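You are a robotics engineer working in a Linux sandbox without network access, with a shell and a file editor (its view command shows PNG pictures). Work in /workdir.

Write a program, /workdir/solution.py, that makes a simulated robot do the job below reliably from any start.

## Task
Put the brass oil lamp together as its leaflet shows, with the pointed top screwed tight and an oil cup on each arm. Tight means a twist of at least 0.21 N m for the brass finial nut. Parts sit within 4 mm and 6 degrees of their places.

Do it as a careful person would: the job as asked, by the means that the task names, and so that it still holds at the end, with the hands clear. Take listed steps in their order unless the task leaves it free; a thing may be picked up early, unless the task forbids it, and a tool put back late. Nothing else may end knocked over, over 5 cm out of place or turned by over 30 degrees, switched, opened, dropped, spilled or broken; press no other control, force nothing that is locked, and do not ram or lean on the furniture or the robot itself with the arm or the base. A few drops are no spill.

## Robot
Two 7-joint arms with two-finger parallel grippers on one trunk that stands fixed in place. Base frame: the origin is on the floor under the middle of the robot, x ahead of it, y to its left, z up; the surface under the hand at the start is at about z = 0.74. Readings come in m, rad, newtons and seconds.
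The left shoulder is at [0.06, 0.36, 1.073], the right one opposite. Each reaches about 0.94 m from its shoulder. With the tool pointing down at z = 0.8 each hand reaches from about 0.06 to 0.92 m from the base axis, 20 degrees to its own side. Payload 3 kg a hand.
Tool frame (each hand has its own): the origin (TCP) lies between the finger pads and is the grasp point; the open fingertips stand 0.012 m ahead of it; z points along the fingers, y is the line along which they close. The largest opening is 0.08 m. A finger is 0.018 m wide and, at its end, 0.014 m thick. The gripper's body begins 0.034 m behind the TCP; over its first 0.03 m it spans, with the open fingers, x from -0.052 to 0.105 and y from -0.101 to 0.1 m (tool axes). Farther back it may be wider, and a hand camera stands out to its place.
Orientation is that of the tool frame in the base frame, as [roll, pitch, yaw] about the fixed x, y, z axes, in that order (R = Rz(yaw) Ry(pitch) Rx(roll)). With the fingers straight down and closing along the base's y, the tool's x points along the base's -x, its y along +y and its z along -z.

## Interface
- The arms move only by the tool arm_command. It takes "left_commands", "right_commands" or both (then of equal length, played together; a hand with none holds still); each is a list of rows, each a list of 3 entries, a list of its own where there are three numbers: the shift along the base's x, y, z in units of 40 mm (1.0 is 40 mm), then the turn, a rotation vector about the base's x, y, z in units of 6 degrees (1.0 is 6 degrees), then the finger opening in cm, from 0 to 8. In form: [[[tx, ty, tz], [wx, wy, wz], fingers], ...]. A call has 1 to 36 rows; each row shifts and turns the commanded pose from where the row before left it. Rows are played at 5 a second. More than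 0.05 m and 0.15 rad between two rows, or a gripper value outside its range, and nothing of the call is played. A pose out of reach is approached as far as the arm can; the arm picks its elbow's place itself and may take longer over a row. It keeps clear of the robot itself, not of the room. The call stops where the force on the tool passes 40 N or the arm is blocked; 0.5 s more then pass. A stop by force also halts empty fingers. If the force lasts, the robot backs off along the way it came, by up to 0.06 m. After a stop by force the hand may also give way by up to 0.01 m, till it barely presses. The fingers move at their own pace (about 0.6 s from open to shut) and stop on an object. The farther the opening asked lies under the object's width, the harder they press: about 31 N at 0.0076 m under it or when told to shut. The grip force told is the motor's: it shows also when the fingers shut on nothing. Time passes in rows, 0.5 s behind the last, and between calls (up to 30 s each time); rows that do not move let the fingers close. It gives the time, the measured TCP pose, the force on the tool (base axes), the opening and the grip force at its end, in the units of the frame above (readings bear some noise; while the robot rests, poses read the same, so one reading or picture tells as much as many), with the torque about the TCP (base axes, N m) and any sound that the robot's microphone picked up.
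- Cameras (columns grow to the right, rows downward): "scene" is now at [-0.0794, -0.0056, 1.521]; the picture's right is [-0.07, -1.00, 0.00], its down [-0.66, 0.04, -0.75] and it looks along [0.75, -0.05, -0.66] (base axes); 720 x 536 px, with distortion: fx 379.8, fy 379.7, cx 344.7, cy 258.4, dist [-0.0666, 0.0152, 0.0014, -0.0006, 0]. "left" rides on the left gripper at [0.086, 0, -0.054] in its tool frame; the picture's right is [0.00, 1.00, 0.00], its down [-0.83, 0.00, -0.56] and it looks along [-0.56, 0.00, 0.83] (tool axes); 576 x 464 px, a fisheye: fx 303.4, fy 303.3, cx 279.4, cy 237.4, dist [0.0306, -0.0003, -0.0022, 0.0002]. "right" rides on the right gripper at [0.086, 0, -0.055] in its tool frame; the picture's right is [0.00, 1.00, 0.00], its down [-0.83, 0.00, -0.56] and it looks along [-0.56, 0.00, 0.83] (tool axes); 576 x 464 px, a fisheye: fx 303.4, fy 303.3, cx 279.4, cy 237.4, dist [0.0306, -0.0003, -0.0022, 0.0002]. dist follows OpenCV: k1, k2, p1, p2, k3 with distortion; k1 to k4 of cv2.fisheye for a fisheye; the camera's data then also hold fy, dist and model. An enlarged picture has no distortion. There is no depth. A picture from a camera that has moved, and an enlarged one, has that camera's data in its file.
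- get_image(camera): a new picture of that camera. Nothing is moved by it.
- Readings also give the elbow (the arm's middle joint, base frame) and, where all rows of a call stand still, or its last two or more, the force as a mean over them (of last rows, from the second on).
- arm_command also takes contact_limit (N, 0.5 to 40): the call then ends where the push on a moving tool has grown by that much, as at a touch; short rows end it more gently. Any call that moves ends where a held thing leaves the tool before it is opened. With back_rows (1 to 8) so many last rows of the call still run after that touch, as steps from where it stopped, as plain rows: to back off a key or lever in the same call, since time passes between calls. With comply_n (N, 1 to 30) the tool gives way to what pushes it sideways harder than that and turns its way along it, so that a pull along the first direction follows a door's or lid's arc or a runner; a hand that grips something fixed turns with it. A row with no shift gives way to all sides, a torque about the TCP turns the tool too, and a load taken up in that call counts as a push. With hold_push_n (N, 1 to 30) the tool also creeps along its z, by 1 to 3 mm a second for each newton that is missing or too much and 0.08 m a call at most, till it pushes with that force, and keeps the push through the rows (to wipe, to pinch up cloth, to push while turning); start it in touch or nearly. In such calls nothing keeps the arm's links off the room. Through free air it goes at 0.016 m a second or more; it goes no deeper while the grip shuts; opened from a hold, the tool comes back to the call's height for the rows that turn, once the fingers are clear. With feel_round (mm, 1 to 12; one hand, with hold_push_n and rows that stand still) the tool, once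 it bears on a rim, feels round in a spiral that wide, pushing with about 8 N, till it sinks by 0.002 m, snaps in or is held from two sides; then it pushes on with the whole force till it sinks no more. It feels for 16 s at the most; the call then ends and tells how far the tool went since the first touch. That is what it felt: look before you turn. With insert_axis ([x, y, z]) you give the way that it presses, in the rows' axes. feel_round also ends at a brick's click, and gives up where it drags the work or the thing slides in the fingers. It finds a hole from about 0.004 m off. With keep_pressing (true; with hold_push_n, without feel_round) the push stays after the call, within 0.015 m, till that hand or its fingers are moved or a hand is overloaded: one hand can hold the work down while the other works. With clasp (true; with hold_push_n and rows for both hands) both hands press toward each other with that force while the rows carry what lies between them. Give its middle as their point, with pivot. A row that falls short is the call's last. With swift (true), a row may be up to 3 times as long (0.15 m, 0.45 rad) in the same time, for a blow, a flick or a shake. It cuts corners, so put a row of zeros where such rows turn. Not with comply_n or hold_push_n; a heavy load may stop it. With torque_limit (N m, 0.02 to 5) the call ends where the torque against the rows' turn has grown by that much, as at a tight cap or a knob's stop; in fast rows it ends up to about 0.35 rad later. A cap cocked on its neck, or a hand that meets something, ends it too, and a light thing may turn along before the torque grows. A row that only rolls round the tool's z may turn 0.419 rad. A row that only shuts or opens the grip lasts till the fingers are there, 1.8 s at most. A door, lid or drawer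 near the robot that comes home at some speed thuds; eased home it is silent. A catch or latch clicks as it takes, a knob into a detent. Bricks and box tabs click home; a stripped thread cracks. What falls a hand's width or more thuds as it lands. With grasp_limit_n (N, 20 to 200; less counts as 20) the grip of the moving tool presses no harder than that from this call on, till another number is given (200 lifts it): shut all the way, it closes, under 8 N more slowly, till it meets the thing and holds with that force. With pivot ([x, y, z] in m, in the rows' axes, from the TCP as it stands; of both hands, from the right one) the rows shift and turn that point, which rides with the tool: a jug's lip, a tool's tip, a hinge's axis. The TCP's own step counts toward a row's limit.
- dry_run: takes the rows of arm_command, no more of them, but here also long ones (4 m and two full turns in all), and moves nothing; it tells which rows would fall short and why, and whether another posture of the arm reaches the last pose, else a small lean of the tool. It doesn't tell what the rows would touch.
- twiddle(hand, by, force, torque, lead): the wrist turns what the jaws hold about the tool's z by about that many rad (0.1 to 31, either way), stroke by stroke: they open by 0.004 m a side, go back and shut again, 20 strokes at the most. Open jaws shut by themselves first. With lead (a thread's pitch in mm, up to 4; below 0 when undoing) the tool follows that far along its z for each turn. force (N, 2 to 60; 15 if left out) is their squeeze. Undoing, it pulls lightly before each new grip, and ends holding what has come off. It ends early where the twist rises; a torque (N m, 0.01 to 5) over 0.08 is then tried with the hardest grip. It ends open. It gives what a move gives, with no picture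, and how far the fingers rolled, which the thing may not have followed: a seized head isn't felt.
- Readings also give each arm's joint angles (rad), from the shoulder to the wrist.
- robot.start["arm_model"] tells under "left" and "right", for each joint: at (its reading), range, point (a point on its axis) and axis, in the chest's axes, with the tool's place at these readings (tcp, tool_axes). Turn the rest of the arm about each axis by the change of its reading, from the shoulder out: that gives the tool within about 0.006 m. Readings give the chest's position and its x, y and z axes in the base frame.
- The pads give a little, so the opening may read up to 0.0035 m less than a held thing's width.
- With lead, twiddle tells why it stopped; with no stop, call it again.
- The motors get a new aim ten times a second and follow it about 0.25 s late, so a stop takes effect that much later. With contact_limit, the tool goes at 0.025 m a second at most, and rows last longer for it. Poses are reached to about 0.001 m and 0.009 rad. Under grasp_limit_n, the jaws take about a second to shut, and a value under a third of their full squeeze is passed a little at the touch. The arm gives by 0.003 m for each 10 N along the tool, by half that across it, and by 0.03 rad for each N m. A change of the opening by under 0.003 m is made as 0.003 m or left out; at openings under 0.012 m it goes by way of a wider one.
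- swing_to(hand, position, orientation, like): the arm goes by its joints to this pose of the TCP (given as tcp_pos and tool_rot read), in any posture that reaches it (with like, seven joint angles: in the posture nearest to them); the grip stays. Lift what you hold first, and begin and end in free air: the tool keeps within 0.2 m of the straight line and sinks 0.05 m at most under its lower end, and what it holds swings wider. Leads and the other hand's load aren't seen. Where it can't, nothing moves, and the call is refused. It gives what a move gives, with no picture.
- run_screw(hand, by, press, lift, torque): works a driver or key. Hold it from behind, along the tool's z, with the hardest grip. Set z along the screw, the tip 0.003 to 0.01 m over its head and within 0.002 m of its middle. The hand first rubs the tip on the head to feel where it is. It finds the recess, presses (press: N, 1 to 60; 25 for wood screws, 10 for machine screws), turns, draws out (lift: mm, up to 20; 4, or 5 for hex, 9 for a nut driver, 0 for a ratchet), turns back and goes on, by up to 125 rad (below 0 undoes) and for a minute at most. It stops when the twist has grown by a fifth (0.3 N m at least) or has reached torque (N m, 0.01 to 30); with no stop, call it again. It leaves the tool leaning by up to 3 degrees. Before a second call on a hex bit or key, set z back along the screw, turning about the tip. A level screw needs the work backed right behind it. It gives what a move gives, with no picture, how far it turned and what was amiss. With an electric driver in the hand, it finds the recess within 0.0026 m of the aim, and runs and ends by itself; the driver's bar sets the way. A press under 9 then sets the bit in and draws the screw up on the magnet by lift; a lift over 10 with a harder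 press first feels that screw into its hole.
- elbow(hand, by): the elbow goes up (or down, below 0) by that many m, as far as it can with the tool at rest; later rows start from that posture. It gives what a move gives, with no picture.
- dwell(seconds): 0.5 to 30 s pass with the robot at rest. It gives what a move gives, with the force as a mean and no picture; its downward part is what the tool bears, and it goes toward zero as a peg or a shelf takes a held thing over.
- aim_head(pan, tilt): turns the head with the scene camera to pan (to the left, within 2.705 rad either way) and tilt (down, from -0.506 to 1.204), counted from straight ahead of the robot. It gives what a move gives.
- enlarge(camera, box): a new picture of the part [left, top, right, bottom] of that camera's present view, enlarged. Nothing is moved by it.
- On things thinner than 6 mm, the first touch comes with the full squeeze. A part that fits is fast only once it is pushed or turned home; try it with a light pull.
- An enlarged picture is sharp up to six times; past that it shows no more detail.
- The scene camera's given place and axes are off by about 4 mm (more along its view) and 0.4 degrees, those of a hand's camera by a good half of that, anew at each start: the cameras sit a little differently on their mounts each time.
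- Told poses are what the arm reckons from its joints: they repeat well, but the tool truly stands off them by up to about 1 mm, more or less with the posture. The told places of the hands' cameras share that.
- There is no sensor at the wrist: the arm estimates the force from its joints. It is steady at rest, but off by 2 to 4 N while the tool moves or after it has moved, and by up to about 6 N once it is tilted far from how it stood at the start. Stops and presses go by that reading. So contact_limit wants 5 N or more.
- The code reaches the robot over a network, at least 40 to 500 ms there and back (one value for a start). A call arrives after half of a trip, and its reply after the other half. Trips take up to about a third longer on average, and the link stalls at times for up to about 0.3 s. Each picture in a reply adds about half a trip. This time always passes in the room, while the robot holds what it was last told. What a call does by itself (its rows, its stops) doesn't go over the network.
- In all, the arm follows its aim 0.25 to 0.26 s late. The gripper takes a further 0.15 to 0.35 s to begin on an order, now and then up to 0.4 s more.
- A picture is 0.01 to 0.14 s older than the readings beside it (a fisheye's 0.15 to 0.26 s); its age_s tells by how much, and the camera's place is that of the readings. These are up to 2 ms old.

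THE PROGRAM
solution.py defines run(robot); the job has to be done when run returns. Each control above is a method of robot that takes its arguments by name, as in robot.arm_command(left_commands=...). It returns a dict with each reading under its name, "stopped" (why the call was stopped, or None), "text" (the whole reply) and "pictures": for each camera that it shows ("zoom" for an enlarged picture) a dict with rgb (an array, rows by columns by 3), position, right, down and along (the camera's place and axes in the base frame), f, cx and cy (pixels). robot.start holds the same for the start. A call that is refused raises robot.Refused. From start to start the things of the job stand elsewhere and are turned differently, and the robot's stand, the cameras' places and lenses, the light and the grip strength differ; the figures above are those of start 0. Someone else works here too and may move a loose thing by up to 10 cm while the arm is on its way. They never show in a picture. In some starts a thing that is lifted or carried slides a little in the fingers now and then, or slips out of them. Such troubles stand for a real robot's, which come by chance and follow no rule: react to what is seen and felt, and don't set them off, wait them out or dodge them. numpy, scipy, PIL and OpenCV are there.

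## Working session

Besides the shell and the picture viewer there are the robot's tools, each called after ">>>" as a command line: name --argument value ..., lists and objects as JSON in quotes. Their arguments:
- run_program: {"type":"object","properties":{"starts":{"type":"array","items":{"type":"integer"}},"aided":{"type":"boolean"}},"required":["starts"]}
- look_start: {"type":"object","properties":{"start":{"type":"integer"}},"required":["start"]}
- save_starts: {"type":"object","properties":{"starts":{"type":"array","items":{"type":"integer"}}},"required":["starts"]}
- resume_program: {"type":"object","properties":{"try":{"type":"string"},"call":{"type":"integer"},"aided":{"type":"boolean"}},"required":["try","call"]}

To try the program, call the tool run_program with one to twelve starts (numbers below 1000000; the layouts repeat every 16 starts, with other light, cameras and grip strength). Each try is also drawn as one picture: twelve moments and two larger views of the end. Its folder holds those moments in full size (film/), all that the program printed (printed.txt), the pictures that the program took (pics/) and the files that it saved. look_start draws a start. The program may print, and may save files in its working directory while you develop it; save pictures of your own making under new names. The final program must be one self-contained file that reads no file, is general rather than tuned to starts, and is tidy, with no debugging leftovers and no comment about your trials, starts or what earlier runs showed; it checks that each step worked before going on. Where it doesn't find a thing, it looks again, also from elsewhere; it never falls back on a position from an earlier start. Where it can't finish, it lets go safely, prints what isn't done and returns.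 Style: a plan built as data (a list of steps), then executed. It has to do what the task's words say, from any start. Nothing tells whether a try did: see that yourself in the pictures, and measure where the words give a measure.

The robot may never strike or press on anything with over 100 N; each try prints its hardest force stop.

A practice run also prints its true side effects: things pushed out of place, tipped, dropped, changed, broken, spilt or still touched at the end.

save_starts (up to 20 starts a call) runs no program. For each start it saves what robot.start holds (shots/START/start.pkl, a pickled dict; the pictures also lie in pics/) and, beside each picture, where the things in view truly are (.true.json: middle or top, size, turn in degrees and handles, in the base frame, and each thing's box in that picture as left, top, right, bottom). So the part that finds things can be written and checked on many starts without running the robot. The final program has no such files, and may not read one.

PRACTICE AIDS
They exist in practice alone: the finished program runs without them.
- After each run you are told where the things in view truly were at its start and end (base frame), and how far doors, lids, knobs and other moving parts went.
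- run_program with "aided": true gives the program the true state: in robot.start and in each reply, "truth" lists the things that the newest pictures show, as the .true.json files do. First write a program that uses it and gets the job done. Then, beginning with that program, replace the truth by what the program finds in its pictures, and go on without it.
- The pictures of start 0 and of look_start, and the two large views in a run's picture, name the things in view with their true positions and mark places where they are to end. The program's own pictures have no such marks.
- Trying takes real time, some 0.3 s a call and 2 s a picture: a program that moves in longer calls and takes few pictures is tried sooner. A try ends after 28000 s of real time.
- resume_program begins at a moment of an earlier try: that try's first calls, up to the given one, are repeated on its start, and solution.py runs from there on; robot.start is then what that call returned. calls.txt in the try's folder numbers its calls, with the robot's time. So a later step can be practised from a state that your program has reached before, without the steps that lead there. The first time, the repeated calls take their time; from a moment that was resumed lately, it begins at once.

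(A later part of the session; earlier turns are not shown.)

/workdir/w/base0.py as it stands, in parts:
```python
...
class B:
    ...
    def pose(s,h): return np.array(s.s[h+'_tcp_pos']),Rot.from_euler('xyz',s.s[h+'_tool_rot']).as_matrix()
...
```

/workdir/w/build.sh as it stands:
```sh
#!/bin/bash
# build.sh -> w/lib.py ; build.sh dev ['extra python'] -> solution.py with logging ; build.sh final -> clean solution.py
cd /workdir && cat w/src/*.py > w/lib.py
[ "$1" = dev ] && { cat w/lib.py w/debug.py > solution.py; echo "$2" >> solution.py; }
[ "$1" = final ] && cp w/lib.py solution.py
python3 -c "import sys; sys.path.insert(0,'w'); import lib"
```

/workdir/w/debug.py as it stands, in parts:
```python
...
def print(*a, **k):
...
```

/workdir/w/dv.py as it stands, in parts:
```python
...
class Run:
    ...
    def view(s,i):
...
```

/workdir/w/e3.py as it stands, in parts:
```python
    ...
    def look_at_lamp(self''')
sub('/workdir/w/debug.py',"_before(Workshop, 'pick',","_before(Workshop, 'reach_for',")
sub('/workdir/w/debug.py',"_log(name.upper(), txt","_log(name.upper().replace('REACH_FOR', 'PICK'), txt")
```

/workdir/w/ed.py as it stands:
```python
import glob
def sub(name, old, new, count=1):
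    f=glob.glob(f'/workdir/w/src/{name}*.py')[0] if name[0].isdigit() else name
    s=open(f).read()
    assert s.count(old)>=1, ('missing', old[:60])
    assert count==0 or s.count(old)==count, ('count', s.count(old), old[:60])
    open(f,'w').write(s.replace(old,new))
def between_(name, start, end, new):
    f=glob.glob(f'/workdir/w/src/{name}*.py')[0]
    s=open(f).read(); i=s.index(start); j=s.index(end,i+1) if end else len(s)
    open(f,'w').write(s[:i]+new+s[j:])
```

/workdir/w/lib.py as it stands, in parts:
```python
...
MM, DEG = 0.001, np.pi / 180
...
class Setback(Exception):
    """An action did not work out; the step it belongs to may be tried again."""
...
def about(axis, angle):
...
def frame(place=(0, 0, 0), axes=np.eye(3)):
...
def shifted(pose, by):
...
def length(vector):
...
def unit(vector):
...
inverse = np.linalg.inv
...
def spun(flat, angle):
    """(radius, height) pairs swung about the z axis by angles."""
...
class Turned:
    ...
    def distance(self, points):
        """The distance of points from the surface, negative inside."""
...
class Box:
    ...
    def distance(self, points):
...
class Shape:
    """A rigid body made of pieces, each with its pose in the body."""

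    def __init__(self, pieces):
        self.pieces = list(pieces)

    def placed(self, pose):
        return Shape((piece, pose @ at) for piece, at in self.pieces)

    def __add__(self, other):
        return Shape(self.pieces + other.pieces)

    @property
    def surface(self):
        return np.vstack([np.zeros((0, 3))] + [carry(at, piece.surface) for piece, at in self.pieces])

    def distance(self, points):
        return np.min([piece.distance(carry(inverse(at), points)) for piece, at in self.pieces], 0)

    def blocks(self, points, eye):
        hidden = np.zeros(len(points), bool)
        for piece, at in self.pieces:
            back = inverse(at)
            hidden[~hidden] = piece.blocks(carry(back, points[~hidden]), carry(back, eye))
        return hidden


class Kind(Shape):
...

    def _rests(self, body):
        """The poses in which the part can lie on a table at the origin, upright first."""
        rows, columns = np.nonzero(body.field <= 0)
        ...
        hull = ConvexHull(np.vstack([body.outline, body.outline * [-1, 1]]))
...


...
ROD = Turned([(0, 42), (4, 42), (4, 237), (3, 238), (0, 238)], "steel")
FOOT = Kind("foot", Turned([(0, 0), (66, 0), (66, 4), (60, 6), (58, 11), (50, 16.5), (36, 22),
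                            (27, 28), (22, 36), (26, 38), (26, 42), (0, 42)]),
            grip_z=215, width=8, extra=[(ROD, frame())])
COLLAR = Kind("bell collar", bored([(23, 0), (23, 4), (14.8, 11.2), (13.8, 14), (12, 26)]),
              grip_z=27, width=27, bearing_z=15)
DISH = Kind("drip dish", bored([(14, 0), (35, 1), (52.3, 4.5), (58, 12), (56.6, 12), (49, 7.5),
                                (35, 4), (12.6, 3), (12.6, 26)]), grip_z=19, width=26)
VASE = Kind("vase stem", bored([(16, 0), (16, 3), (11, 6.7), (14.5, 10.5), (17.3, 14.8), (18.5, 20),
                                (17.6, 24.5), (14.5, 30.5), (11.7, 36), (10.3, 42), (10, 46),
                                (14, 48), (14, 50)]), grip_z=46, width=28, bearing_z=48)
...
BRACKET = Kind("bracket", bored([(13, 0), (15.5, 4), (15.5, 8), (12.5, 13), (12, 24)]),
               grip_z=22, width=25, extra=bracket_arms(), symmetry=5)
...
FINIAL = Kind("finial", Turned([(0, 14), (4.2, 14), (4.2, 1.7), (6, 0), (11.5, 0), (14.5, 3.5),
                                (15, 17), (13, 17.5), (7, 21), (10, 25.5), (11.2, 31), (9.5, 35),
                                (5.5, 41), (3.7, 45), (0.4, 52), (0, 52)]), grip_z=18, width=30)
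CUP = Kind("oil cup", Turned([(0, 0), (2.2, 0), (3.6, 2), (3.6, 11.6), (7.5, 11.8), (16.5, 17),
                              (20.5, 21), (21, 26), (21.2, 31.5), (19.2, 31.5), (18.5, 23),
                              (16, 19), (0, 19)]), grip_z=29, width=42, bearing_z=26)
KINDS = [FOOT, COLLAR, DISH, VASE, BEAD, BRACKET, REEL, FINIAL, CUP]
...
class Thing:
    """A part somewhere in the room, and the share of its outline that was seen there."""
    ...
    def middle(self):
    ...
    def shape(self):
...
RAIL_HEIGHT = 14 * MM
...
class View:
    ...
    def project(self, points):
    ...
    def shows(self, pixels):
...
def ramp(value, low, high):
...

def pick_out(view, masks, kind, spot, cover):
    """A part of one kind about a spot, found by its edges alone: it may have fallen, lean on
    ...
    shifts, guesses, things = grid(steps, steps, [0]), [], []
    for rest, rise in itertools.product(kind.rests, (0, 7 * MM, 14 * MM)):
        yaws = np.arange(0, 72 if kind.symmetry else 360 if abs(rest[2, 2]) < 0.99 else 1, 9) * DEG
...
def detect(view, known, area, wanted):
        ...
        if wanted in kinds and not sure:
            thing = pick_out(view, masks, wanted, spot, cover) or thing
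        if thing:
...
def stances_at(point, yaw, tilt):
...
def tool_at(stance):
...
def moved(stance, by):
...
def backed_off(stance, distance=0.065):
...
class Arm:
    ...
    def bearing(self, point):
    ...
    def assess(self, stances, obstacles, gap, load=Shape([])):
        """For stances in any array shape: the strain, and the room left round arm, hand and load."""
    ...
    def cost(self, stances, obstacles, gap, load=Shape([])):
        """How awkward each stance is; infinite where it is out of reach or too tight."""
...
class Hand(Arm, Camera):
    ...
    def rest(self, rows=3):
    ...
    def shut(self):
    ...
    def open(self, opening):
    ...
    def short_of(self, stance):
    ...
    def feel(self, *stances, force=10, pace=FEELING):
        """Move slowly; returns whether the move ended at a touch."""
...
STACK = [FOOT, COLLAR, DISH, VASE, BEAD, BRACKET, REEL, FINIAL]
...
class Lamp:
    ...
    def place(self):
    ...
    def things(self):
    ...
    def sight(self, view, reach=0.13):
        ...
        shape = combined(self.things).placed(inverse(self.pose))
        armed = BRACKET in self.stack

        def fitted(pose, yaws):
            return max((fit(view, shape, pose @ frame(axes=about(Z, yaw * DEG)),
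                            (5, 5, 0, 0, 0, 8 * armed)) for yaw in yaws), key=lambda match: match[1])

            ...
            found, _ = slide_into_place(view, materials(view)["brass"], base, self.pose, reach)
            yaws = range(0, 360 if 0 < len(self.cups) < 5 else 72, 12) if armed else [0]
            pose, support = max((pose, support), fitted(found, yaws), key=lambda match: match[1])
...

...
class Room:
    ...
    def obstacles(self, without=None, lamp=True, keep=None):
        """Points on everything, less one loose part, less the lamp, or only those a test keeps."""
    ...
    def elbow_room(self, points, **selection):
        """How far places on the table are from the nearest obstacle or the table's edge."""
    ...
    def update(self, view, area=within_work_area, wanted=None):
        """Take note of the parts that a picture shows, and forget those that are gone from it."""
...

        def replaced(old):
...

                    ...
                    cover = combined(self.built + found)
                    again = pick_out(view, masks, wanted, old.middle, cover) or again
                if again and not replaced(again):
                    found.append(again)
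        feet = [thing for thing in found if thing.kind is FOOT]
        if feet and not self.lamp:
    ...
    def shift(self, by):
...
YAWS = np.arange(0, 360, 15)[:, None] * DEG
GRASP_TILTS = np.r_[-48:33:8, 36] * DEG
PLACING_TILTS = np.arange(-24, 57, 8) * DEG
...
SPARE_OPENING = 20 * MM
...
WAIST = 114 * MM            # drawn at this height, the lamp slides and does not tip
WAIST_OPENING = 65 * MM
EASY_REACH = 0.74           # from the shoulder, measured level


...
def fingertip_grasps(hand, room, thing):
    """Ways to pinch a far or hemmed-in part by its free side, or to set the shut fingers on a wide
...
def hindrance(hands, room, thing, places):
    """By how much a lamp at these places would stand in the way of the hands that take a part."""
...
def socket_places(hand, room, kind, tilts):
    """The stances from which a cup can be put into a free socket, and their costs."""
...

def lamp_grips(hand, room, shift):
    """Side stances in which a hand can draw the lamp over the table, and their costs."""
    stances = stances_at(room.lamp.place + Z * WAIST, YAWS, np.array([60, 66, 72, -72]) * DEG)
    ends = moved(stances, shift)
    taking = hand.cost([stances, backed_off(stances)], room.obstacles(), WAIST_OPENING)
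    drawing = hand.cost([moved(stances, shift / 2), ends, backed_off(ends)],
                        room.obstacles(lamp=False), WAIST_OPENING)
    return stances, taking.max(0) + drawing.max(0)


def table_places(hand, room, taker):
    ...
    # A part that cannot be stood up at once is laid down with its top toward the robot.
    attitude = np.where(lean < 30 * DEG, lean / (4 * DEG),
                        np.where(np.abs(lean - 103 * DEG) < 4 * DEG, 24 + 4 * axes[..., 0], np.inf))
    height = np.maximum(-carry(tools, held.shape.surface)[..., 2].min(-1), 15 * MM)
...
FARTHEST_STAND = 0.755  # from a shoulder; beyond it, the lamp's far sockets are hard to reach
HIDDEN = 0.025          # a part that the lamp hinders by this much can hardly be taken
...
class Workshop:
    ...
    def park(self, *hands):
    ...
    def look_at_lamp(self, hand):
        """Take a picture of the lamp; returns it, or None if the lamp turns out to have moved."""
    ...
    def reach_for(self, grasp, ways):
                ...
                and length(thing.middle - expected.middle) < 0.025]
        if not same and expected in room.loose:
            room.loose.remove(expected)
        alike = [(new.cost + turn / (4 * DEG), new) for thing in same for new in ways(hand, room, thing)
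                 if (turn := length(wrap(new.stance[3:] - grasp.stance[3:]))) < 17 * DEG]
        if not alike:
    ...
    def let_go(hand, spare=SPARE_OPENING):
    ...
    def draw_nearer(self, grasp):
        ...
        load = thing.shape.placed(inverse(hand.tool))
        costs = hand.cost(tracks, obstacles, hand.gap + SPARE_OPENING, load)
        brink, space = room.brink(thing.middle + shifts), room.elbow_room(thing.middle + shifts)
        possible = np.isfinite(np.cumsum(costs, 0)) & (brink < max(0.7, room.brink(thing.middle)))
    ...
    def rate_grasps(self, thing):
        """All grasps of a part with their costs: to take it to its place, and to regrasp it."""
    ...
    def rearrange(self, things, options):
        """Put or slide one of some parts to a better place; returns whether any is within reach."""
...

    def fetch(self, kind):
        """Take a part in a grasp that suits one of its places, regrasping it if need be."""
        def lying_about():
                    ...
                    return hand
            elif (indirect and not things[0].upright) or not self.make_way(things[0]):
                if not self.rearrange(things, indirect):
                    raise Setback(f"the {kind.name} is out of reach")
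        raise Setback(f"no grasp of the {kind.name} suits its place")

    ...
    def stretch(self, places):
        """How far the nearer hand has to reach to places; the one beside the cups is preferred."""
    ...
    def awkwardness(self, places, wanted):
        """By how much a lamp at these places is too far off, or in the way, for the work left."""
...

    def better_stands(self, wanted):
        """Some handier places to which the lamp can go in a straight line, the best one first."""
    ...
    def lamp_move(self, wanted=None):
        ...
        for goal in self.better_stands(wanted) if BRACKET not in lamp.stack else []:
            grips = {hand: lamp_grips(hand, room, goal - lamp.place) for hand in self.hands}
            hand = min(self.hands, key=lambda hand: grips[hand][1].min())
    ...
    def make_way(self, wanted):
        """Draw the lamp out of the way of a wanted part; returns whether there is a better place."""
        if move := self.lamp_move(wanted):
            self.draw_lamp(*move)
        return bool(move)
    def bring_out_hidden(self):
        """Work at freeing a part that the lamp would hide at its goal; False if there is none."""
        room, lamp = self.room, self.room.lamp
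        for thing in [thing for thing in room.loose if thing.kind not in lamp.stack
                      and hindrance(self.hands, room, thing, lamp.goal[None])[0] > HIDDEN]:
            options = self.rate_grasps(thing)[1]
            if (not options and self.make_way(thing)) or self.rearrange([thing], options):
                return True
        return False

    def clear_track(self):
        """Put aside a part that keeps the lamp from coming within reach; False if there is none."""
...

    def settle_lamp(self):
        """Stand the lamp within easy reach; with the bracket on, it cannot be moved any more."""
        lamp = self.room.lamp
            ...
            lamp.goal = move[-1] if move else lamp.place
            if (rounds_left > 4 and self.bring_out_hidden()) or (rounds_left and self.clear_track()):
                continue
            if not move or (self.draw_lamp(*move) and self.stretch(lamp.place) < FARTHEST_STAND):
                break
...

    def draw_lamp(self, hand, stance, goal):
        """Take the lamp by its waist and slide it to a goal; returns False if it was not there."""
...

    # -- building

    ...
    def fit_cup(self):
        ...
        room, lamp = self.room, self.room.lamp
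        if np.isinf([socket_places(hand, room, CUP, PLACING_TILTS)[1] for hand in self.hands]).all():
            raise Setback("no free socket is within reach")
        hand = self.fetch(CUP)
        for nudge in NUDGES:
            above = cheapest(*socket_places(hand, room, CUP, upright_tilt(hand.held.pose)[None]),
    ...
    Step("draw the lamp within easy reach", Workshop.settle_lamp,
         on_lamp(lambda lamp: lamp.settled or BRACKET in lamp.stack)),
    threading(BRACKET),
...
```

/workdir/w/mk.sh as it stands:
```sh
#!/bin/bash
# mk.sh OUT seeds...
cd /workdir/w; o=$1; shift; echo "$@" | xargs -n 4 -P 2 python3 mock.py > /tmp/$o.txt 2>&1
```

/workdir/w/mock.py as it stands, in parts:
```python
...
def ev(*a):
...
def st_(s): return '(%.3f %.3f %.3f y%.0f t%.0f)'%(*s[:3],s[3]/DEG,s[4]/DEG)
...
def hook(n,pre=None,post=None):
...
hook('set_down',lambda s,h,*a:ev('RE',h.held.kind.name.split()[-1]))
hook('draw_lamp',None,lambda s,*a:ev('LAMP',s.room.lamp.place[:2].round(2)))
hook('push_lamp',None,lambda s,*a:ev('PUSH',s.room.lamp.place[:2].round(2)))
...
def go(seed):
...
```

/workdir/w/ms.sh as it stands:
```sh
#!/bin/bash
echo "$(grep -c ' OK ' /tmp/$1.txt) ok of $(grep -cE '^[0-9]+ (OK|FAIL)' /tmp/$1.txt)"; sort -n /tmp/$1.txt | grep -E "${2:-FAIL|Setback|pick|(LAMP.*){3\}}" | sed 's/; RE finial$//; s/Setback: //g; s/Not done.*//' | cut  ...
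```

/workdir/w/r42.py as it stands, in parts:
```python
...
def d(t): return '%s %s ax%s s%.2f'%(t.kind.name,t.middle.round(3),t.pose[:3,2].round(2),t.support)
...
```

```bash
cd /workdir/w && cat > /tmp/e.py <<'E'
from ed import *
sub('70','''    attitude = np.where(lean < 30 * DEG, lean / (4 * DEG),
''','''    attitude = np.where(lean < (50 if held.kind is COLLAR else 30) * DEG, lean / (4 * DEG),
''')
sub('80','''        if not same and expected in room.loose:
            room.loose.remove(expected)
''','''        if not same and expected in room.loose:
            room.loose.remove(expected)
            room.mishaps.append(grasp.stance)
''')
sub('60','''                    again = pick_out(view, masks, wanted, old.middle, cover) or again
                if again and not replaced(again):
                    found.append(again)
''','''                    rests = wanted.rests + wanted.propped
                    again = pick_out(view, masks, wanted, rests, old.middle, cover) or again
                if again and not replaced(again):
                    found.append(again)
                elif view.shows(view.project(old.middle)):
                    old.support /= 2
''')
sub('30','def pick_out(view, masks, kind, spot, cover):','def pick_out(view, masks, kind, rests, spot, cover):')
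sub('30','itertools.product(kind.rests, (0, 7 * MM, 14 * MM)):','itertools.product(rests, (0, RAIL_HEIGHT / 2, RAIL_HEIGHT)):')
sub('30','pick_out(view, masks, wanted, spot, cover) or thing','pick_out(view, masks, wanted, wanted.rests, spot, cover) or thing')
sub('20','''    def _rests(self, body):
''','''    @property
    def propped(self):
        """Poses between those of its rests, in which a small part may lean on something."""
        tilts = np.arange(24, 90 if self.reversible else 140, 26) * DEG
        resting = np.arccos([rest[2, 2] for rest in self.rests])
        turns = [about(Y, tilt) for tilt in tilts if np.abs(resting - tilt).min() > 12 * DEG]
        return [frame([-(axes @ self.middle)[0], 0, -np.min(self.surface @ axes[2])], axes)
                for axes in turns if len(self.rests) > 1]

    def _rests(self, body):
''')
E
PYTHONPATH=. python3 /tmp/e.py; ./build.sh; cat > t9.py <<'E'
from r42 import *
for k in KINDS: print(k.name,[int(np.arccos(r[2,2])/DEG) for r in k.propped],end='; ')
print()
R=Run('045_start6')
for i,k in ((73,FINIAL),(80,FINIAL),(386,VASE),(393,VASE)):
    room=R.room(i); old=[t for t in room.loose if t.kind is k][0]; t0=time.time()
    f=room.update(R.view(i),lambda p:length(p-old.middle)<.14,k); print(i,[d(t) for t in f if t.kind is k],round(time.time()-t0))
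E
python3 t9.py; cat > t10.py <<'E'
import os; os.environ['DR']='0.04'
from mock import *
shop=go(1005); room=shop.room; t=[t for t in room.loose if t.kind is DISH][0]; h=shop.hands[0]
g=min(fingertip_grasps(h,room,t),key=lambda g:g.cost); print(st_(g.stance),t.shape.distance(room.fixed).min())
tr=moved(g.stance,spun(X,h.bearing(g.stance)+YAWS[::3,0])*.02-Z*1.2*MM); ob=room.obstacles(t,keep=lambda p:t.shape.distance(p)>4*MM)
print(h.assess(tr,ob,.02),h.assess(tr,ob,.02,t.shape.placed(inverse(tool_at(g.stance))))[1])
shop=go(1085); room=shop.room; t=[t for t in room.loose if t.kind is BRACKET][0]
print(room.lamp.place,[(x.kind.name[:4],x.middle[:2].round(2)) for x in room.loose],shop.better_stands(t),hindrance(shop.hands,room,t,room.lamp.place[None]))
E
python3 t10.py | cut -c1-400
```

```text
foot []; bell collar [23, 50, 76, 102]; drip dish []; vase stem [23, 50, 76, 128]; ball bead [23, 76]; bracket []; reel stem [23, 50, 76]; finial [23, 50, 76, 128]; oil cup [23, 76, 102, 128]; 
73 ['finial [ 0.643 -0.212  0.76 ] ax[-0.83  0.41  0.37] s0.74'] 29
80 ['finial [ 0.643 -0.212  0.76 ] ax[-0.84  0.41  0.36] s0.73'] 29
386 ['vase stem [ 0.653 -0.234  0.761] ax[-0.64  0.73  0.25] s0.74'] 41
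393 ['vase stem [ 0.653 -0.234  0.761] ax[-0.64  0.73  0.25] s0.67'] 25
1005 FAIL 52s DROP dish [.96 .1 ] z1.0 r.26; LAMP [ .74 -.07]; pick dish l (.915 .118 .765 y-16 t38) c8; PINCH dish; Setback: the hand finds no stance to slide the drip dish fre; pick dish l (.915 .118 .765 y-16 t38) c8; PINCH dish; Setback: the hand finds no stance to slide the drip dish fre; pick dish l (.915 .118 .765 y-16 t38) c8; PINCH dish; Setback: the hand finds no stance to slide the drip
(0.915 0.118 0.765 y-16 t38) 0.07308258444170877
(array([       inf,        inf, 3.37088062, 1.25890283, 0.76850733,
       1.28556923, 3.40002325,        inf]), array([0.04      , 0.04      , 0.04      , 0.03850175, 0.03637836,
       0.03522002, 0.03590876, 0.04      ])) [0.04       0.04       0.04       0.03850175 0.03637836 0.03522002
 0.03590876 0.04      ]
1085 FAIL 40s LAMP [ .72 -.04]; DROP bracket [ .87 -.05] z1.0 r.15; Setback: the bracket is out of reach.; Not done: put the bracket on the rod; put the reel stem on t
[ 0.71873955 -0.03717259  0.74      ] [('reel', array([0.7 , 0.06])), ('fini', array([0.86, 0.27])), ('oil ', array([ 0.6 , -0.51])), ('oil ', array([ 0.57, -0.04])), ('oil ', array([ 0.55, -0.33])), ('oil ', array([ 0.67, -0.47])), ('oil ', array([ 0.74, -0.36])), ('brac', array([ 0.87, -0.05]))] [] [0.06432113]
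```

```bash
cd /workdir/w && cat > /tmp/e.py <<'E'
from ed import *
between_('80','    def better_stands(self, wanted):','            grips = {hand:','''    def better_stands(self, wanted, staying):
        """Some handier places to which the lamp can go in a straight line past the parts that are
        staying, the best one first."""
        room, here = copy(self.room), self.room.lamp.place
        if BRACKET in room.lamp.stack:
            return []
        room.loose = staying
        spots = np.vstack([here, room.spots[length(room.spots - here) < 0.2]])
        tracks = here + (spots - here) * np.linspace(0, 1, 12)[:, None, None]
        space = room.elbow_room(tracks, lamp=False) - FOOT.radius
        costs = self.awkwardness(spots, wanted) + 0.13 * length(spots - here)
        gain = costs[0] - costs - 0.01 * ramp(space[-1], 0.04, 0.01)
        worthwhile = (gain > 0.008) & (space.min(0) > min(0.012, space[0, 0] - MM))
        return spots[worthwhile][np.argsort(-gain[worthwhile])][:48:4]

    def lamp_move(self, wanted=None):
        """The hand, its stance and the goal for drawing the lamp to a handier place; or None."""
        room, lamp = self.room, self.room.lamp
        for goal in self.better_stands(wanted, room.loose):
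''')
between_('80','    def clear_track(self):','    def settle_lamp(self):','''    def clear_track(self, wanted=None):
        """Put aside a part that keeps the lamp from a handier place; False if there is none."""
        room, lamp = self.room, self.room.lamp
        goals = self.better_stands(wanted, [wanted] if wanted else [])
        if not len(goals):
            return False
        lamp.goal = goals[0]
        track = np.linspace(lamp.place, lamp.goal, 8)[:, :2]
        return any(self.rearrange([thing], self.rate_grasps(thing)[1])
                   for thing in room.loose if thing is not wanted
                   and cdist(track, thing.shape.surface[:, :2]).min() < FOOT.radius + 0.015)

''')
sub('80','''            if (rounds_left > 4 and self.bring_out_hidden()) or (rounds_left and self.clear_track()):
                continue
''','''            if rounds_left > 4 and self.bring_out_hidden():
                continue
            if rounds_left and self.stretch(lamp.goal) > FARTHEST_STAND and self.clear_track():
                continue
''')
sub('80','''                if not self.rearrange(things, indirect):
''','''                if not (self.rearrange(things, indirect) or self.clear_track(things[0])):
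''')
sub('80','''            if (not options and self.make_way(thing)) or self.rearrange([thing], options):
''','''            if ((not options and self.make_way(thing)) or self.rearrange([thing], options)
                    or self.clear_track(thing)):
''')
sub('80','''        costs = hand.cost(tracks, obstacles, hand.gap + SPARE_OPENING, load)
''','''        costs = hand.cost(moved(grasp.stance, shifts), obstacles, hand.gap + SPARE_OPENING, load)
''')
E
PYTHONPATH=. python3 /tmp/e.py; ./build.sh; DR=0.04 ./mk.sh m3 1005 1011 1029 1085; cut -c1-330 /tmp/m3.txt
```

```text
1005 OK 73s DROP dish [.96 .1 ] z1.0 r.26; LAMP [ .74 -.07]; pick dish l (.915 .118 .765 y-16 t38) c8; PINCH dish; moved [ .84 -.22]; moved [.75 .15]
1011 OK 55s DROP collar [ .69 -.13] z-.4 r.12; RE collar; RE collar; LAMP [.68 .1 ]
1029 FAIL 69s DROP collar [.7 .04] z-.4 r.10; LAMP [ .74 -.11]; RE collar; moved [.62 .24]; moved [ .64 -.51]; DROP cup [ .83 -.16] z.7 r.10; Setback: the oil cup is out of reach.; Not done: put oil cup 5 on its arm; stand back and check the
1085 OK 86s LAMP [ .72 -.04]; DROP bracket [ .87 -.05] z1.0 r.15; RE stem; LAMP [.67 .06]; Setback: the lamp no longer stands where it was put.; RE bracket; moved [.56 .03]
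```

```bash
cd /workdir/w; grep -l push_lamp ../runs/*/solution.py *.py src_bak*/* 2>/dev/null; (DR=0.12 ./mk.sh m4 $(seq 1100 1147) >/dev/null 2>&1 &)
```

```text
mock.py
```

```bash
cd /workdir/w; while pgrep -f mock.py >/dev/null; do sleep 10; done; ./ms.sh m4 FAIL | cut -c1-360
```

```text
Still running in the background as job /tmp/bash_jobs.1000/16f3fea9a84f (pid 6240).
```

```bash
cd /workdir/w && kill -- -$(cat /tmp/bash_jobs.1000/16f3fea9a84f/pid) 2>/dev/null; for i in $(seq 55); do pgrep -x xargs >/dev/null || break; sleep 10; done; ./ms.sh m4 FAIL | rev | cut -c1-300 | rev
```

```text
bash: rev: command not found
bash: rev: command not found
```

```bash
cd /workdir/w && cat > mf.py <<'E'
import sys,re
L=open(f'/tmp/{sys.argv[1]}.txt').read().split('\n'); R=[l for l in L if re.match(r'\d+ (OK|FAIL)',l)]
print(sum(' OK ' in l for l in R),'of',len(R),'drops',sum(l.count('DROP') for l in R))
for l in R:
    if ' FAIL ' in l:
        i=max(l.rfind('DROP'),0); lamp=re.findall(r'LAMP \[[^]]*\]',l[:i])[-1:]
        print(l.split()[0],*lamp,l[i:].replace('Setback: ','')[:230])
E
python3 mf.py m4; pgrep -x xargs
```

```text
45 of 48 drops 98
1102 LAMP [ .73 -.13] DROP cup [ .85 -.16] z1.0 r.13; the oil cup is out of reach.; Not done: put oil cup 5 on its arm; stand back and check the
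1103 DROP cup [ .86 -.04] z1.0 r.13; moved [ .53 -.28]; the oil cup is out of reach.; Not done: put oil cup 5 on its arm; stand back and check the
1122 LAMP [ .72 -.1 ] DROP cup [ .88 -.21] z.7 r.19; PINCH cup; moved [ .89 -.16]; the oil cup is out of reach.; Not done: put oil cup 5 on its arm; stand back and check the
```

```bash
cd /workdir/w && cat > /tmp/e.py <<'E'
from ed import *
between_('70','def lamp_grips(hand, room, shift):','    taking = hand.cost(','''def lamp_grips(hand, room, shift):
    """The stances in which a hand can slide the lamp over the table, and their costs: it is drawn
    by its waist or, once the bracket is in the way of that, pushed by its foot."""
    stances = stances_at(room.lamp.place + Z * WAIST, YAWS, np.array([60, 66, 72, -72]) * DEG)
    if room.lamp.armed:
        tilts = np.array([-40, -28, -16, 16, 24, 32]) * DEG
        stances = stances_at(room.lamp.place - (FOOT.radius + RUN_UP) * unit(shift) + Z * 16 * MM,
                             np.arctan2(shift[1], shift[0]) + np.pi * (tilts < 0), tilts)
    ends = moved(stances, shift)
''')
sub('70','''WAIST_OPENING = 65 * MM
''','''WAIST_OPENING = 65 * MM
RUN_UP = 12 * MM            # how far from the lamp's foot the fingers are set down to push it
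''')
sub('60','''    @property
    def settled(self):
''','''    @property
    def armed(self):
        return BRACKET in self.stack

    @property
    def settled(self):
''')
sub('60','''        armed = BRACKET in self.stack
''','')
sub('60','''                            (5, 5, 0, 0, 0, 8 * armed)) for yaw in yaws), key=lambda match: match[1])''','''                            (5, 5, 0, 0, 0, 8 * self.armed)) for yaw in yaws),
                       key=lambda match: match[1])''')
sub('60','12) if armed else [0]','12) if self.armed else [0]')
sub('90','lamp.settled or BRACKET in lamp.stack','lamp.settled or lamp.armed')
sub('80','''        if BRACKET in room.lamp.stack:
            return []
''','')
sub('80','[np.argsort(-gain[worthwhile])][:48:4]','[np.argsort(-gain[worthwhile])][:200 if room.lamp.armed else 48:4]')
sub('80','''            elif (indirect and not things[0].upright) or not self.make_way(things[0]):
                if not (self.rearrange(things, indirect) or self.clear_track(things[0])):
                    raise Setback(f"the {kind.name} is out of reach")
''','''            elif not self.work_free(things, indirect, lamp_first=things[0].upright):
                raise Setback(f"the {kind.name} is out of reach")
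''')
sub('80','''    def fetch(self, kind):
''','''    def work_free(self, things, options, lamp_first=False):
        """Move a part that is hard to take, or what is in its way; returns False if nothing helps."""
        remedies = [lambda: self.rearrange(things, options), lambda: self.make_way(things[0])]
        if (lamp_first or not options) and not self.room.lamp.armed:
            remedies.reverse()
        return any(remedy() for remedy in remedies) or self.clear_track(things[0])

    def fetch(self, kind):
''')
between_('80','''        for thing in [thing for thing in room.loose if thing.kind not in lamp.stack''','    def clear_track(','''        return any(self.work_free([thing], self.rate_grasps(thing)[1])
                   for thing in room.loose if thing.kind not in lamp.stack
                   and hindrance(self.hands, room, thing, lamp.goal[None])[0] > HIDDEN)

''')
sub('80','with the bracket on, it cannot be moved any more."""','with the bracket on, it can only be pushed aside."""')
sub('80','"""The hand, its stance and the goal for drawing the lamp','"""The hand, its stance and the goal for sliding the lamp')
sub('80','"""Draw the lamp out of the way of a wanted part;','"""Slide the lamp out of the way of a wanted part;')
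between_('80','    def draw_lamp(self, hand, stance, goal):','    # -- building','''    def slide_lamp(self, hand, stance, goal):
        """Draw or push the lamp to a goal; returns False if it was not where it was thought to be."""
        lamp, hand.opening = self.room.lamp, WAIST_OPENING
        supposed = lamp.place
        self.go(hand, backed_off(stance))
        if self.look_at_lamp(hand) is None:
            return False
        stance = moved(stance, lamp.place - supposed)
        hand.feel(stance)
        if hand.short_of(stance) > 5 * MM:
            raise Setback("the fingers met something on their way to the lamp")
        if lamp.armed:
            stance = moved(stance, RUN_UP * unit(goal - lamp.place))
        else:
            hand.shut()
            if abs(hand.gap - 2 * (VASE if VASE in lamp.stack else ROD).radius) > 6 * MM:
                raise Setback("the fingers did not get hold of the lamp")
        hand.feel(moved(stance, goal - lamp.place), force=20 + 6 * lamp.armed)
        lamp.pose = shifted(lamp.pose, (hand.stance - stance)[:3] * [1, 1, 0])
        self.let_go(hand, WAIST_OPENING - hand.gap)
        self.look_at_lamp(hand)
        return True

''')
sub('80','self.draw_lamp(','self.slide_lamp(',0)
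sub('80','''            raise Setback("no free socket is within reach")
''','''            if not self.make_way(None):
                raise Setback("no free socket is within reach")
''')
sub('/workdir/w/mock.py',"hook('draw_lamp'","hook('slide_lamp'")
sub('/workdir/w/debug.py',"'draw_lamp'","'slide_lamp'")
E
PYTHONPATH=. python3 /tmp/e.py; ./build.sh; (DR=0.12 python3 mock.py 1102 1103 > /tmp/a.txt 2>&1 &) ; DR=0.12 python3 mock.py 1122 >/tmp/b.txt 2>&1;  DR=0.04 python3 mock.py 1029 >>/tmp/b.txt 2>&1; sleep 20; cat /tmp/a.txt /tmp/b.txt | python3 -c "
import sys
for l in sys.stdin: print(l[:14],l[max(l.rfind('DROP'),14):][:250].strip())"
```

```text
1102 OK 129s D DROP cup [ .85 -.16] z1.0 r.13; LAMP [.74 .02]; RE cup; RE cup; RE cup; RE cup; RE cup; RE cup; moved [.62 .25]; Setback: no grasp of the oil cup suits its place.; LAMP [.71 .09]
1122 OK 87s DR DROP cup [.63 .01] z.7 r.12; RE cup
1029 OK 65s DR DROP cup [.63 .21] z1.0 r.18
```

```bash
cd /workdir/w && cat > /tmp/e.py <<'E'
from ed import *
sub('80','''        if np.isinf([socket_places(hand, room, CUP, PLACING_TILTS)[1] for hand in self.hands]).all():
            if not self.make_way(None):
                raise Setback("no free socket is within reach")
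''','''        costs = [socket_places(hand, room, CUP, GRASP_TILTS[3:-1])[1] for hand in self.hands]
        if np.isinf(costs).all() and not self.make_way(None):
            raise Setback("no free socket is within reach")
''')
E
PYTHONPATH=. python3 /tmp/e.py; ./build.sh; tail -1 /tmp/a.txt | cut -c1-400; cat > mock2.py <<'E'
import mock
from mock import *
_s=mock.setup
def setup2(seed):
    shop=_s(seed); room=shop.room; L=room.lamp; rng=W['rng']; W['mover']=0; shop.park(*shop.hands)
    L.stack=STACK[:5]; room.loose=[t for t in room.loose if t.kind is CUP and t.middle[0]<.75]; shop.settle_lamp(); h=shop.lamp_hand
    L.pose=frame(L.place,about(Z,h.bearing(L.place)+rng.uniform(26,46)*DEG)); L.stack=list(STACK); L.finial_rise=0; L.tight=True
    n=rng.integers(2,5); L.cups=set(rng.permutation(5)[:n].tolist()); room.loose=room.loose[:4-n]
    while len(room.loose)+len(L.cups)<4: L.cups.add(int(rng.integers(5)))
    while True:
        p=L.place+rng.uniform(.09,.17)*spun(X,h.bearing(L.place)+rng.uniform(-1,1))
        if room.elbow_room(p,lamp=False)>.025 and min(x.distance(p) for x in shop.hands)<.89: break
    t=Thing(CUP,frame(p,about(Z,rng.uniform(0,7)))@CUP.rests[rng.choice([0,1,2,2])]); room.loose.append(t); ev('DROP',p[:2].round(2),'z%.1f'%t.pose[2,2],'d%.2f'%min(x.distance(p) for x in shop.hands))
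    return shop
mock.setup=setup2
if __name__=='__main__':
    for a in sys.argv[1:]: go(int(a))
E
seq 16 39 | timeout 570 xargs -n 3 -P 2 python3 mock2.py > /tmp/m5.txt 2>&1; sort -n /tmp/m5.txt | sed 's/Setback: //g; s/Not done.*//' | cut -c1-220
```

```text
1102 OK 129s DROP collar [.66 .25] z-.4 r.39; RE collar; moved [.67 .19]; moved [.63 .27]; DROP bead [.61 .1 ] z.6 r.28; LAMP [ .73 -.13]; PINCH bead; DROP cup [ .62 -.01] z.7 r.16; DROP cup [ .56 -.11] z.7 r.17; DROP cup [ .8 -.2] z.7 r.11; pick cup r (.806 -.205 .755 y258 t-46) c8; PINCH cup; PINCH cup; RE cup; DROP cup [ .85 -.16] z1.0 r.13; LAMP [.74 .02]; RE cup; RE cup; RE cup; RE cup; RE cu
16 OK 11s LAMP [.69 .11]; DROP [.83 .1 ] z.7 d.81; LAMP [.74 .3 ]; RE cup
17 OK 7s LAMP [.68 .11]; DROP [.75 .05] z.7 d.75; pick cup r (.740 .042 .755 y279 t-46) c9; PINCH cup; RE cup
18 OK 17s LAMP [ .71 -.12]; DROP [ .79 -.03] z-1.0 d.80; LAMP [.61 .02]; RE cup
19 OK 13s LAMP [.71 .12]; DROP [ .75 -. ] z1.0 d.77
20 OK 15s LAMP [ .73 -.08]; DROP [ .82 -.06] z-1.0 d.82; LAMP [ .75 -.22]; RE cup; the cup does not go into its socket.; RE cup
21 OK 18s LAMP [ .74 -.1 ]; DROP [.8 .01] z.7 d.82; pick cup l (.796 .011 .755 y286 t30) c9; PINCH cup; the cup does not go into its socket.; RE cup
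22 OK 13s LAMP [ .66 -.01]; DROP [.75 .11] z.7 d.73; RE cup
23 OK 9s LAMP [.7 .14]; DROP [.82 .18] z.7 d.78; PINCH cup; RE cup
24 OK 7s LAMP [ .71 -.06]; DROP [.85 .01] z.7 d.86; LAMP [ .78 -.15]; PINCH cup; the cup does not go into its socket.; RE cup
25 OK 7s LAMP [.72 .11]; DROP [.83 .16] z.7 d.80; PINCH cup
26 OK 23s LAMP [ .68 -.03]; DROP [ .83 -.01] z1.0 d.84; LAMP [.76 .15]; RE cup
27 OK 9s LAMP [ .74 -.1 ]; DROP [ .81 -.01] z.7 d.83; PINCH cup; RE cup
28 OK 6s LAMP [ .74 -.09]; DROP [ .87 -.12] z.7 d.84; LAMP [.72 .1 ]; RE cup
29 OK 6s LAMP [ .69 -.01]; DROP [.83 .08] z.7 d.82; PINCH cup; RE cup
30 OK 13s RE cup; LAMP [ .73 -.1 ]; DROP [.82 .03] z1.0 d.83
31 OK 9s LAMP [.68 .1 ]; DROP [ .73 -.06] z1.0 d.74
32 OK 11s LAMP [.69 .11]; DROP [.78 .16] z.7 d.75; pick cup l (.786 .168 .755 y439 t-46) c9; PINCH cup; the cup does not go into its socket.; RE cup
33 OK 10s LAMP [.68 .11]; DROP [.84 .06] z1.0 d.84; LAMP [.64 .2 ]; RE cup
34 OK 9s LAMP [ .71 -.12]; DROP [ .81 -.06] z-1.0 d.81; LAMP [.71 .07]; RE cup
35 OK 4s LAMP [.7 .11]; DROP [.83 .08] z1.0 d.82; LAMP [.63 .25]
36 OK 10s LAMP [ .73 -.08]; DROP [ .87 -.01] z.7 d.89; LAMP [ .75 -.2 ]; pick cup l (.869 -.006 .755 y162 t-46) c9; PINCH cup; RE cup
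37 OK 16s LAMP [ .74 -.1 ]; DROP [ .83 -.15] z.7 d.80; LAMP [.73 .09]; the cup does not go into its socket.; RE cup
38 OK 4s LAMP [ .66 -.01]; DROP [.77 .02] z.7 d.79
39 OK 15s LAMP [.7 .14]; DROP [.79 .15] z.7 d.76; LAMP [.73 .32]; RE cup; the cup does not go into its socket.; RE cup
```

```bash
cd /workdir/w && pgrep -af "python3 mock" | head -3; grep ^1103 /tmp/a.txt | cut -c1-700; ./build.sh dev 'TROUBLES=(Setback,)
Workshop.bring_out_hidden = lambda s: False
_aw = Workshop.awkwardness
def _aw2(s, places, wanted):
    if s.room.lamp.armed or wanted: return _aw(s, places, wanted)
    cup = max((t for t in s.room.loose if t.kind is CUP and abs(t.middle[1]) < .25), key=lambda t: t.middle[0]); h = s.hands[1]
    return 2 * length((places - cup.middle + .125 * spun(X, h.bearing(cup.middle)))[:, :2]) + 3 * np.maximum(s.stretch(places) - .74, 0)
Workshop.awkwardness = _aw2
DROP_P = 0.3; DROP_KINDS = [CUP]
_sl = Workshop.slide_lamp
def _sl2(s, h, st, g):
    a = s.room.lamp.place; r = _sl(s, h, st, g); print("SLIDE", s.room.lamp.armed, r, _st(st), a[:2], g[:2], s.room.lamp.place[:2]); return r
Workshop.slide_lamp = _sl2'
```

```text
1103 OK 85s DROP collar [.76 .2 ] z-.4 r.26; RE collar; DROP collar [.83 .28] z1.0 r.36; RE finial; DROP finial [.73 .15] z-.3 r.21; DROP bracket [ .84 -.22] z1.0 r.19; moved [ .79 -.28]; moved [ .77 -.23]; DROP stem [.67 .1 ] z.0 r.18; RE stem; RE finial; RE finial; RE finial; DROP cup [ .86 -.04] z1.0 r.13; moved [ .53 -.28]; LAMP [.7 .12]
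```

>>> run_program --starts '[5020,15,9]' --aided true

```text
start 5020: the program ran to its end; ended at 3242 s after 818 calls; force stops 0; side effects: none; picture: runs/046_start5020/film.png
truly, at the start (base frame, m): brass lamp foot middle [0.735, -0.005, 0.859], turned 179.0 degrees; brass bell collar middle [0.591, 0.066, 0.753], turned -140.0 degrees; brass drip dish middle [0.819, 0.167, 0.753], turned 89.0 degrees; brass vase stem middle [0.623, 0.162, 0.765], turned -149.0 degrees; copper ball bead middle [0.868, 0.274, 0.753], turned 55.0 degrees; five-armed brass bracket middle [0.757, -0.261, 0.752], turned -34.0 degrees; copper reel stem middle [0.729, 0.211, 0.756], turned 88.0 degrees; brass oil cup middle [0.712, 0.108, 0.755], turned 96.0 degrees; brass oil cup middle [0.542, -0.264, 0.755], turned 167.0 degrees; brass oil cup middle [0.553, -0.2, 0.755], turned -175.0 degrees; brass oil cup middle [0.616, -0.24, 0.758], turned 180.0 degrees; brass oil cup middle [0.846, -0.067, 0.755], turned -8.0 degrees; brass finial nut middle [0.551, 0.226, 0.752], turned -169.0 degrees; drilled cup rail middle [0.617, -0.168, 0.747], turned -90.0 degrees
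truly, at the end (base frame, m): brass lamp foot middle [0.769, -0.181, 0.859], turned 167.0 degrees; brass bell collar middle [0.77, -0.181, 0.795], turned -154.0 degrees; brass drip dish middle [0.769, -0.18, 0.821], turned 105.0 degrees; brass vase stem middle [0.769, -0.18, 0.859], turned -163.0 degrees; copper ball bead middle [0.769, -0.18, 0.897], turned 17.0 degrees; five-armed brass bracket middle [0.775, -0.182, 0.922], turned -110.0 degrees; copper reel stem middle [0.769, -0.181, 0.95], turned 64.0 degrees; brass oil cup middle [0.807, -0.131, 0.926], turned 33.0 degrees; brass oil cup middle [0.768, -0.243, 0.926], turned 87.0 degrees; brass oil cup middle [0.785, -0.208, 0.831], turned 30.0 degrees; brass oil cup middle [0.71, -0.198, 0.926], turned 176.0 degrees; brass oil cup middle [0.827, -0.201, 0.926], turned 65.0 degrees; brass finial nut middle [0.769, -0.181, 0.992], turned 120.0 degrees
SLIDE False True (0.7346 -0.0057 0.8540 y300 t66.0) [ 0.735 -0.006] [ 0.735 -0.113] [ 0.736 -0.108]
DROP oil cup
Setback: dropped.
SLIDE True True (0.7044 -0.0363 0.7560 y-65 t32.0) [ 0.737 -0.107] [ 0.775 -0.188] [ 0.772 -0.185]
Setback: the oil cup is nowhere to be seen.
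Setback: no grasp of the oil cup suits its place.
Setback: the oil cup is nowhere to be seen.
Setback: the oil cup is nowhere to be seen.
Setback: the oil cup is nowhere to be seen.
Setback: the oil cup is nowhere to be seen.
Not done: put oil cup 5 on its arm; stand back and check the lamp.

start 15: the program ran to its end; ended at 1089 s after 363 calls; force stops 0; side effects: none; picture: runs/046_start15/film.png
truly, at the start (base frame, m): brass lamp foot middle [0.744, -0.074, 0.859], turned 84.0 degrees; brass bell collar middle [0.686, 0.071, 0.753], turned 90.0 degrees; brass drip dish middle [0.891, 0.126, 0.753], turned -160.0 degrees; brass vase stem middle [0.591, 0.143, 0.765], turned 0.0 degrees; copper ball bead middle [0.724, 0.251, 0.753], turned -122.0 degrees; five-armed brass bracket middle [0.762, -0.342, 0.752], turned -173.0 degrees; copper reel stem middle [0.811, 0.284, 0.756], turned 12.0 degrees; brass oil cup middle [0.723, -0.194, 0.755], turned -157.0 degrees; brass oil cup middle [0.861, -0.227, 0.755], turned 175.0 degrees; brass oil cup middle [0.632, -0.224, 0.758], turned 179.0 degrees; brass oil cup middle [0.554, -0.085, 0.755], turned 27.0 degrees; brass oil cup middle [0.617, -0.441, 0.755], turned 86.0 degrees; brass finial nut middle [0.766, 0.089, 0.752], turned 117.0 degrees; drilled cup rail middle [0.632, -0.224, 0.747], turned -91.0 degrees
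truly, at the end (base frame, m): brass lamp foot middle [0.754, -0.093, 0.859], turned 85.0 degrees; brass bell collar middle [0.753, -0.093, 0.795], turned 4.0 degrees; brass drip dish middle [0.753, -0.093, 0.821], turned 143.0 degrees; brass vase stem middle [0.754, -0.094, 0.859], turned -9.0 degrees; copper ball bead middle [0.754, -0.094, 0.897], turned -147.0 degrees; five-armed brass bracket middle [0.754, -0.1, 0.922], turned -172.0 degrees; copper reel stem middle [0.753, -0.094, 0.95], turned -7.0 degrees; brass oil cup middle [0.783, -0.039, 0.926], turned 39.0 degrees; brass oil cup middle [0.762, -0.155, 0.926], turned 93.0 degrees; brass oil cup middle [0.814, -0.105, 0.926], turned 164.0 degrees; brass oil cup middle [0.71, -0.049, 0.926], turned 43.0 degrees; brass oil cup middle [0.698, -0.121, 0.926], turned 73.0 degrees; brass finial nut middle [0.754, -0.093, 0.992], turned 101.0 degrees
SLIDE False True (0.7450 -0.0741 0.8540 y285 t66.0) [ 0.745 -0.074] [ 0.755 -0.099] [ 0.754 -0.094]
DROP oil cup
Setback: dropped.
DROP oil cup
Setback: dropped.
The lamp is assembled.

start 9: the program ran to its end; ended at 995 s after 367 calls; force stops 0; side effects: none; picture: runs/046_start9/film.png
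truly, at the start (base frame, m): brass lamp foot middle [0.748, 0.014, 0.859], turned -1.0 degrees; brass bell collar middle [0.671, 0.266, 0.753], turned -14.0 degrees; brass drip dish middle [0.787, 0.207, 0.753], turned 168.0 degrees; brass vase stem middle [0.59, 0.161, 0.765], turned -1.0 degrees; copper ball bead middle [0.946, 0.388, 0.753], turned 162.0 degrees; five-armed brass bracket middle [0.747, -0.25, 0.752], turned -179.0 degrees; copper reel stem middle [0.684, 0.396, 0.756], turned -152.0 degrees; brass oil cup middle [0.559, -0.191, 0.755], turned -80.0 degrees; brass oil cup middle [0.574, 0.097, 0.755], turned -78.0 degrees; brass oil cup middle [0.551, -0.275, 0.755], turned 167.0 degrees; brass oil cup middle [0.776, -0.116, 0.755], turned 27.0 degrees; brass oil cup middle [0.697, -0.119, 0.755], turned 110.0 degrees; brass finial nut middle [0.741, 0.317, 0.752], turned 128.0 degrees; drilled cup rail middle [0.62, -0.131, 0.747], turned -90.0 degrees
truly, at the end (base frame, m): brass lamp foot middle [0.711, 0.092, 0.859], turned -7.0 degrees; brass bell collar middle [0.711, 0.092, 0.795], turned -43.0 degrees; brass drip dish middle [0.711, 0.091, 0.821], turned 137.0 degrees; brass vase stem middle [0.711, 0.091, 0.859], turned -5.0 degrees; copper ball bead middle [0.711, 0.091, 0.897], turned -96.0 degrees; five-armed brass bracket middle [0.715, 0.086, 0.922], turned -143.0 degrees; copper reel stem middle [0.711, 0.091, 0.95], turned 178.0 degrees; brass oil cup middle [0.77, 0.111, 0.926], turned -91.0 degrees; brass oil cup middle [0.749, 0.041, 0.926], turned -33.0 degrees; brass oil cup middle [0.652, 0.109, 0.926], turned -117.0 degrees; brass oil cup middle [0.676, 0.04, 0.926], turned 28.0 degrees; brass oil cup middle [0.71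, 0.153, 0.926], turned 1.0 degrees; brass finial nut middle [0.711, 0.092, 0.992], turned 133.0 degrees
SLIDE False True (0.7474 0.0120 0.8540 y60 t60.0) [0.747 0.012] [0.717 0.115] [0.717 0.107]
Setback: the ball bead slipped out of the fingers.
SLIDE False True (0.7168 0.1075 0.8540 y75 t66.0) [0.717 0.107] [0.713 0.087] [0.712 0.092]
The lamp is assembled.
```

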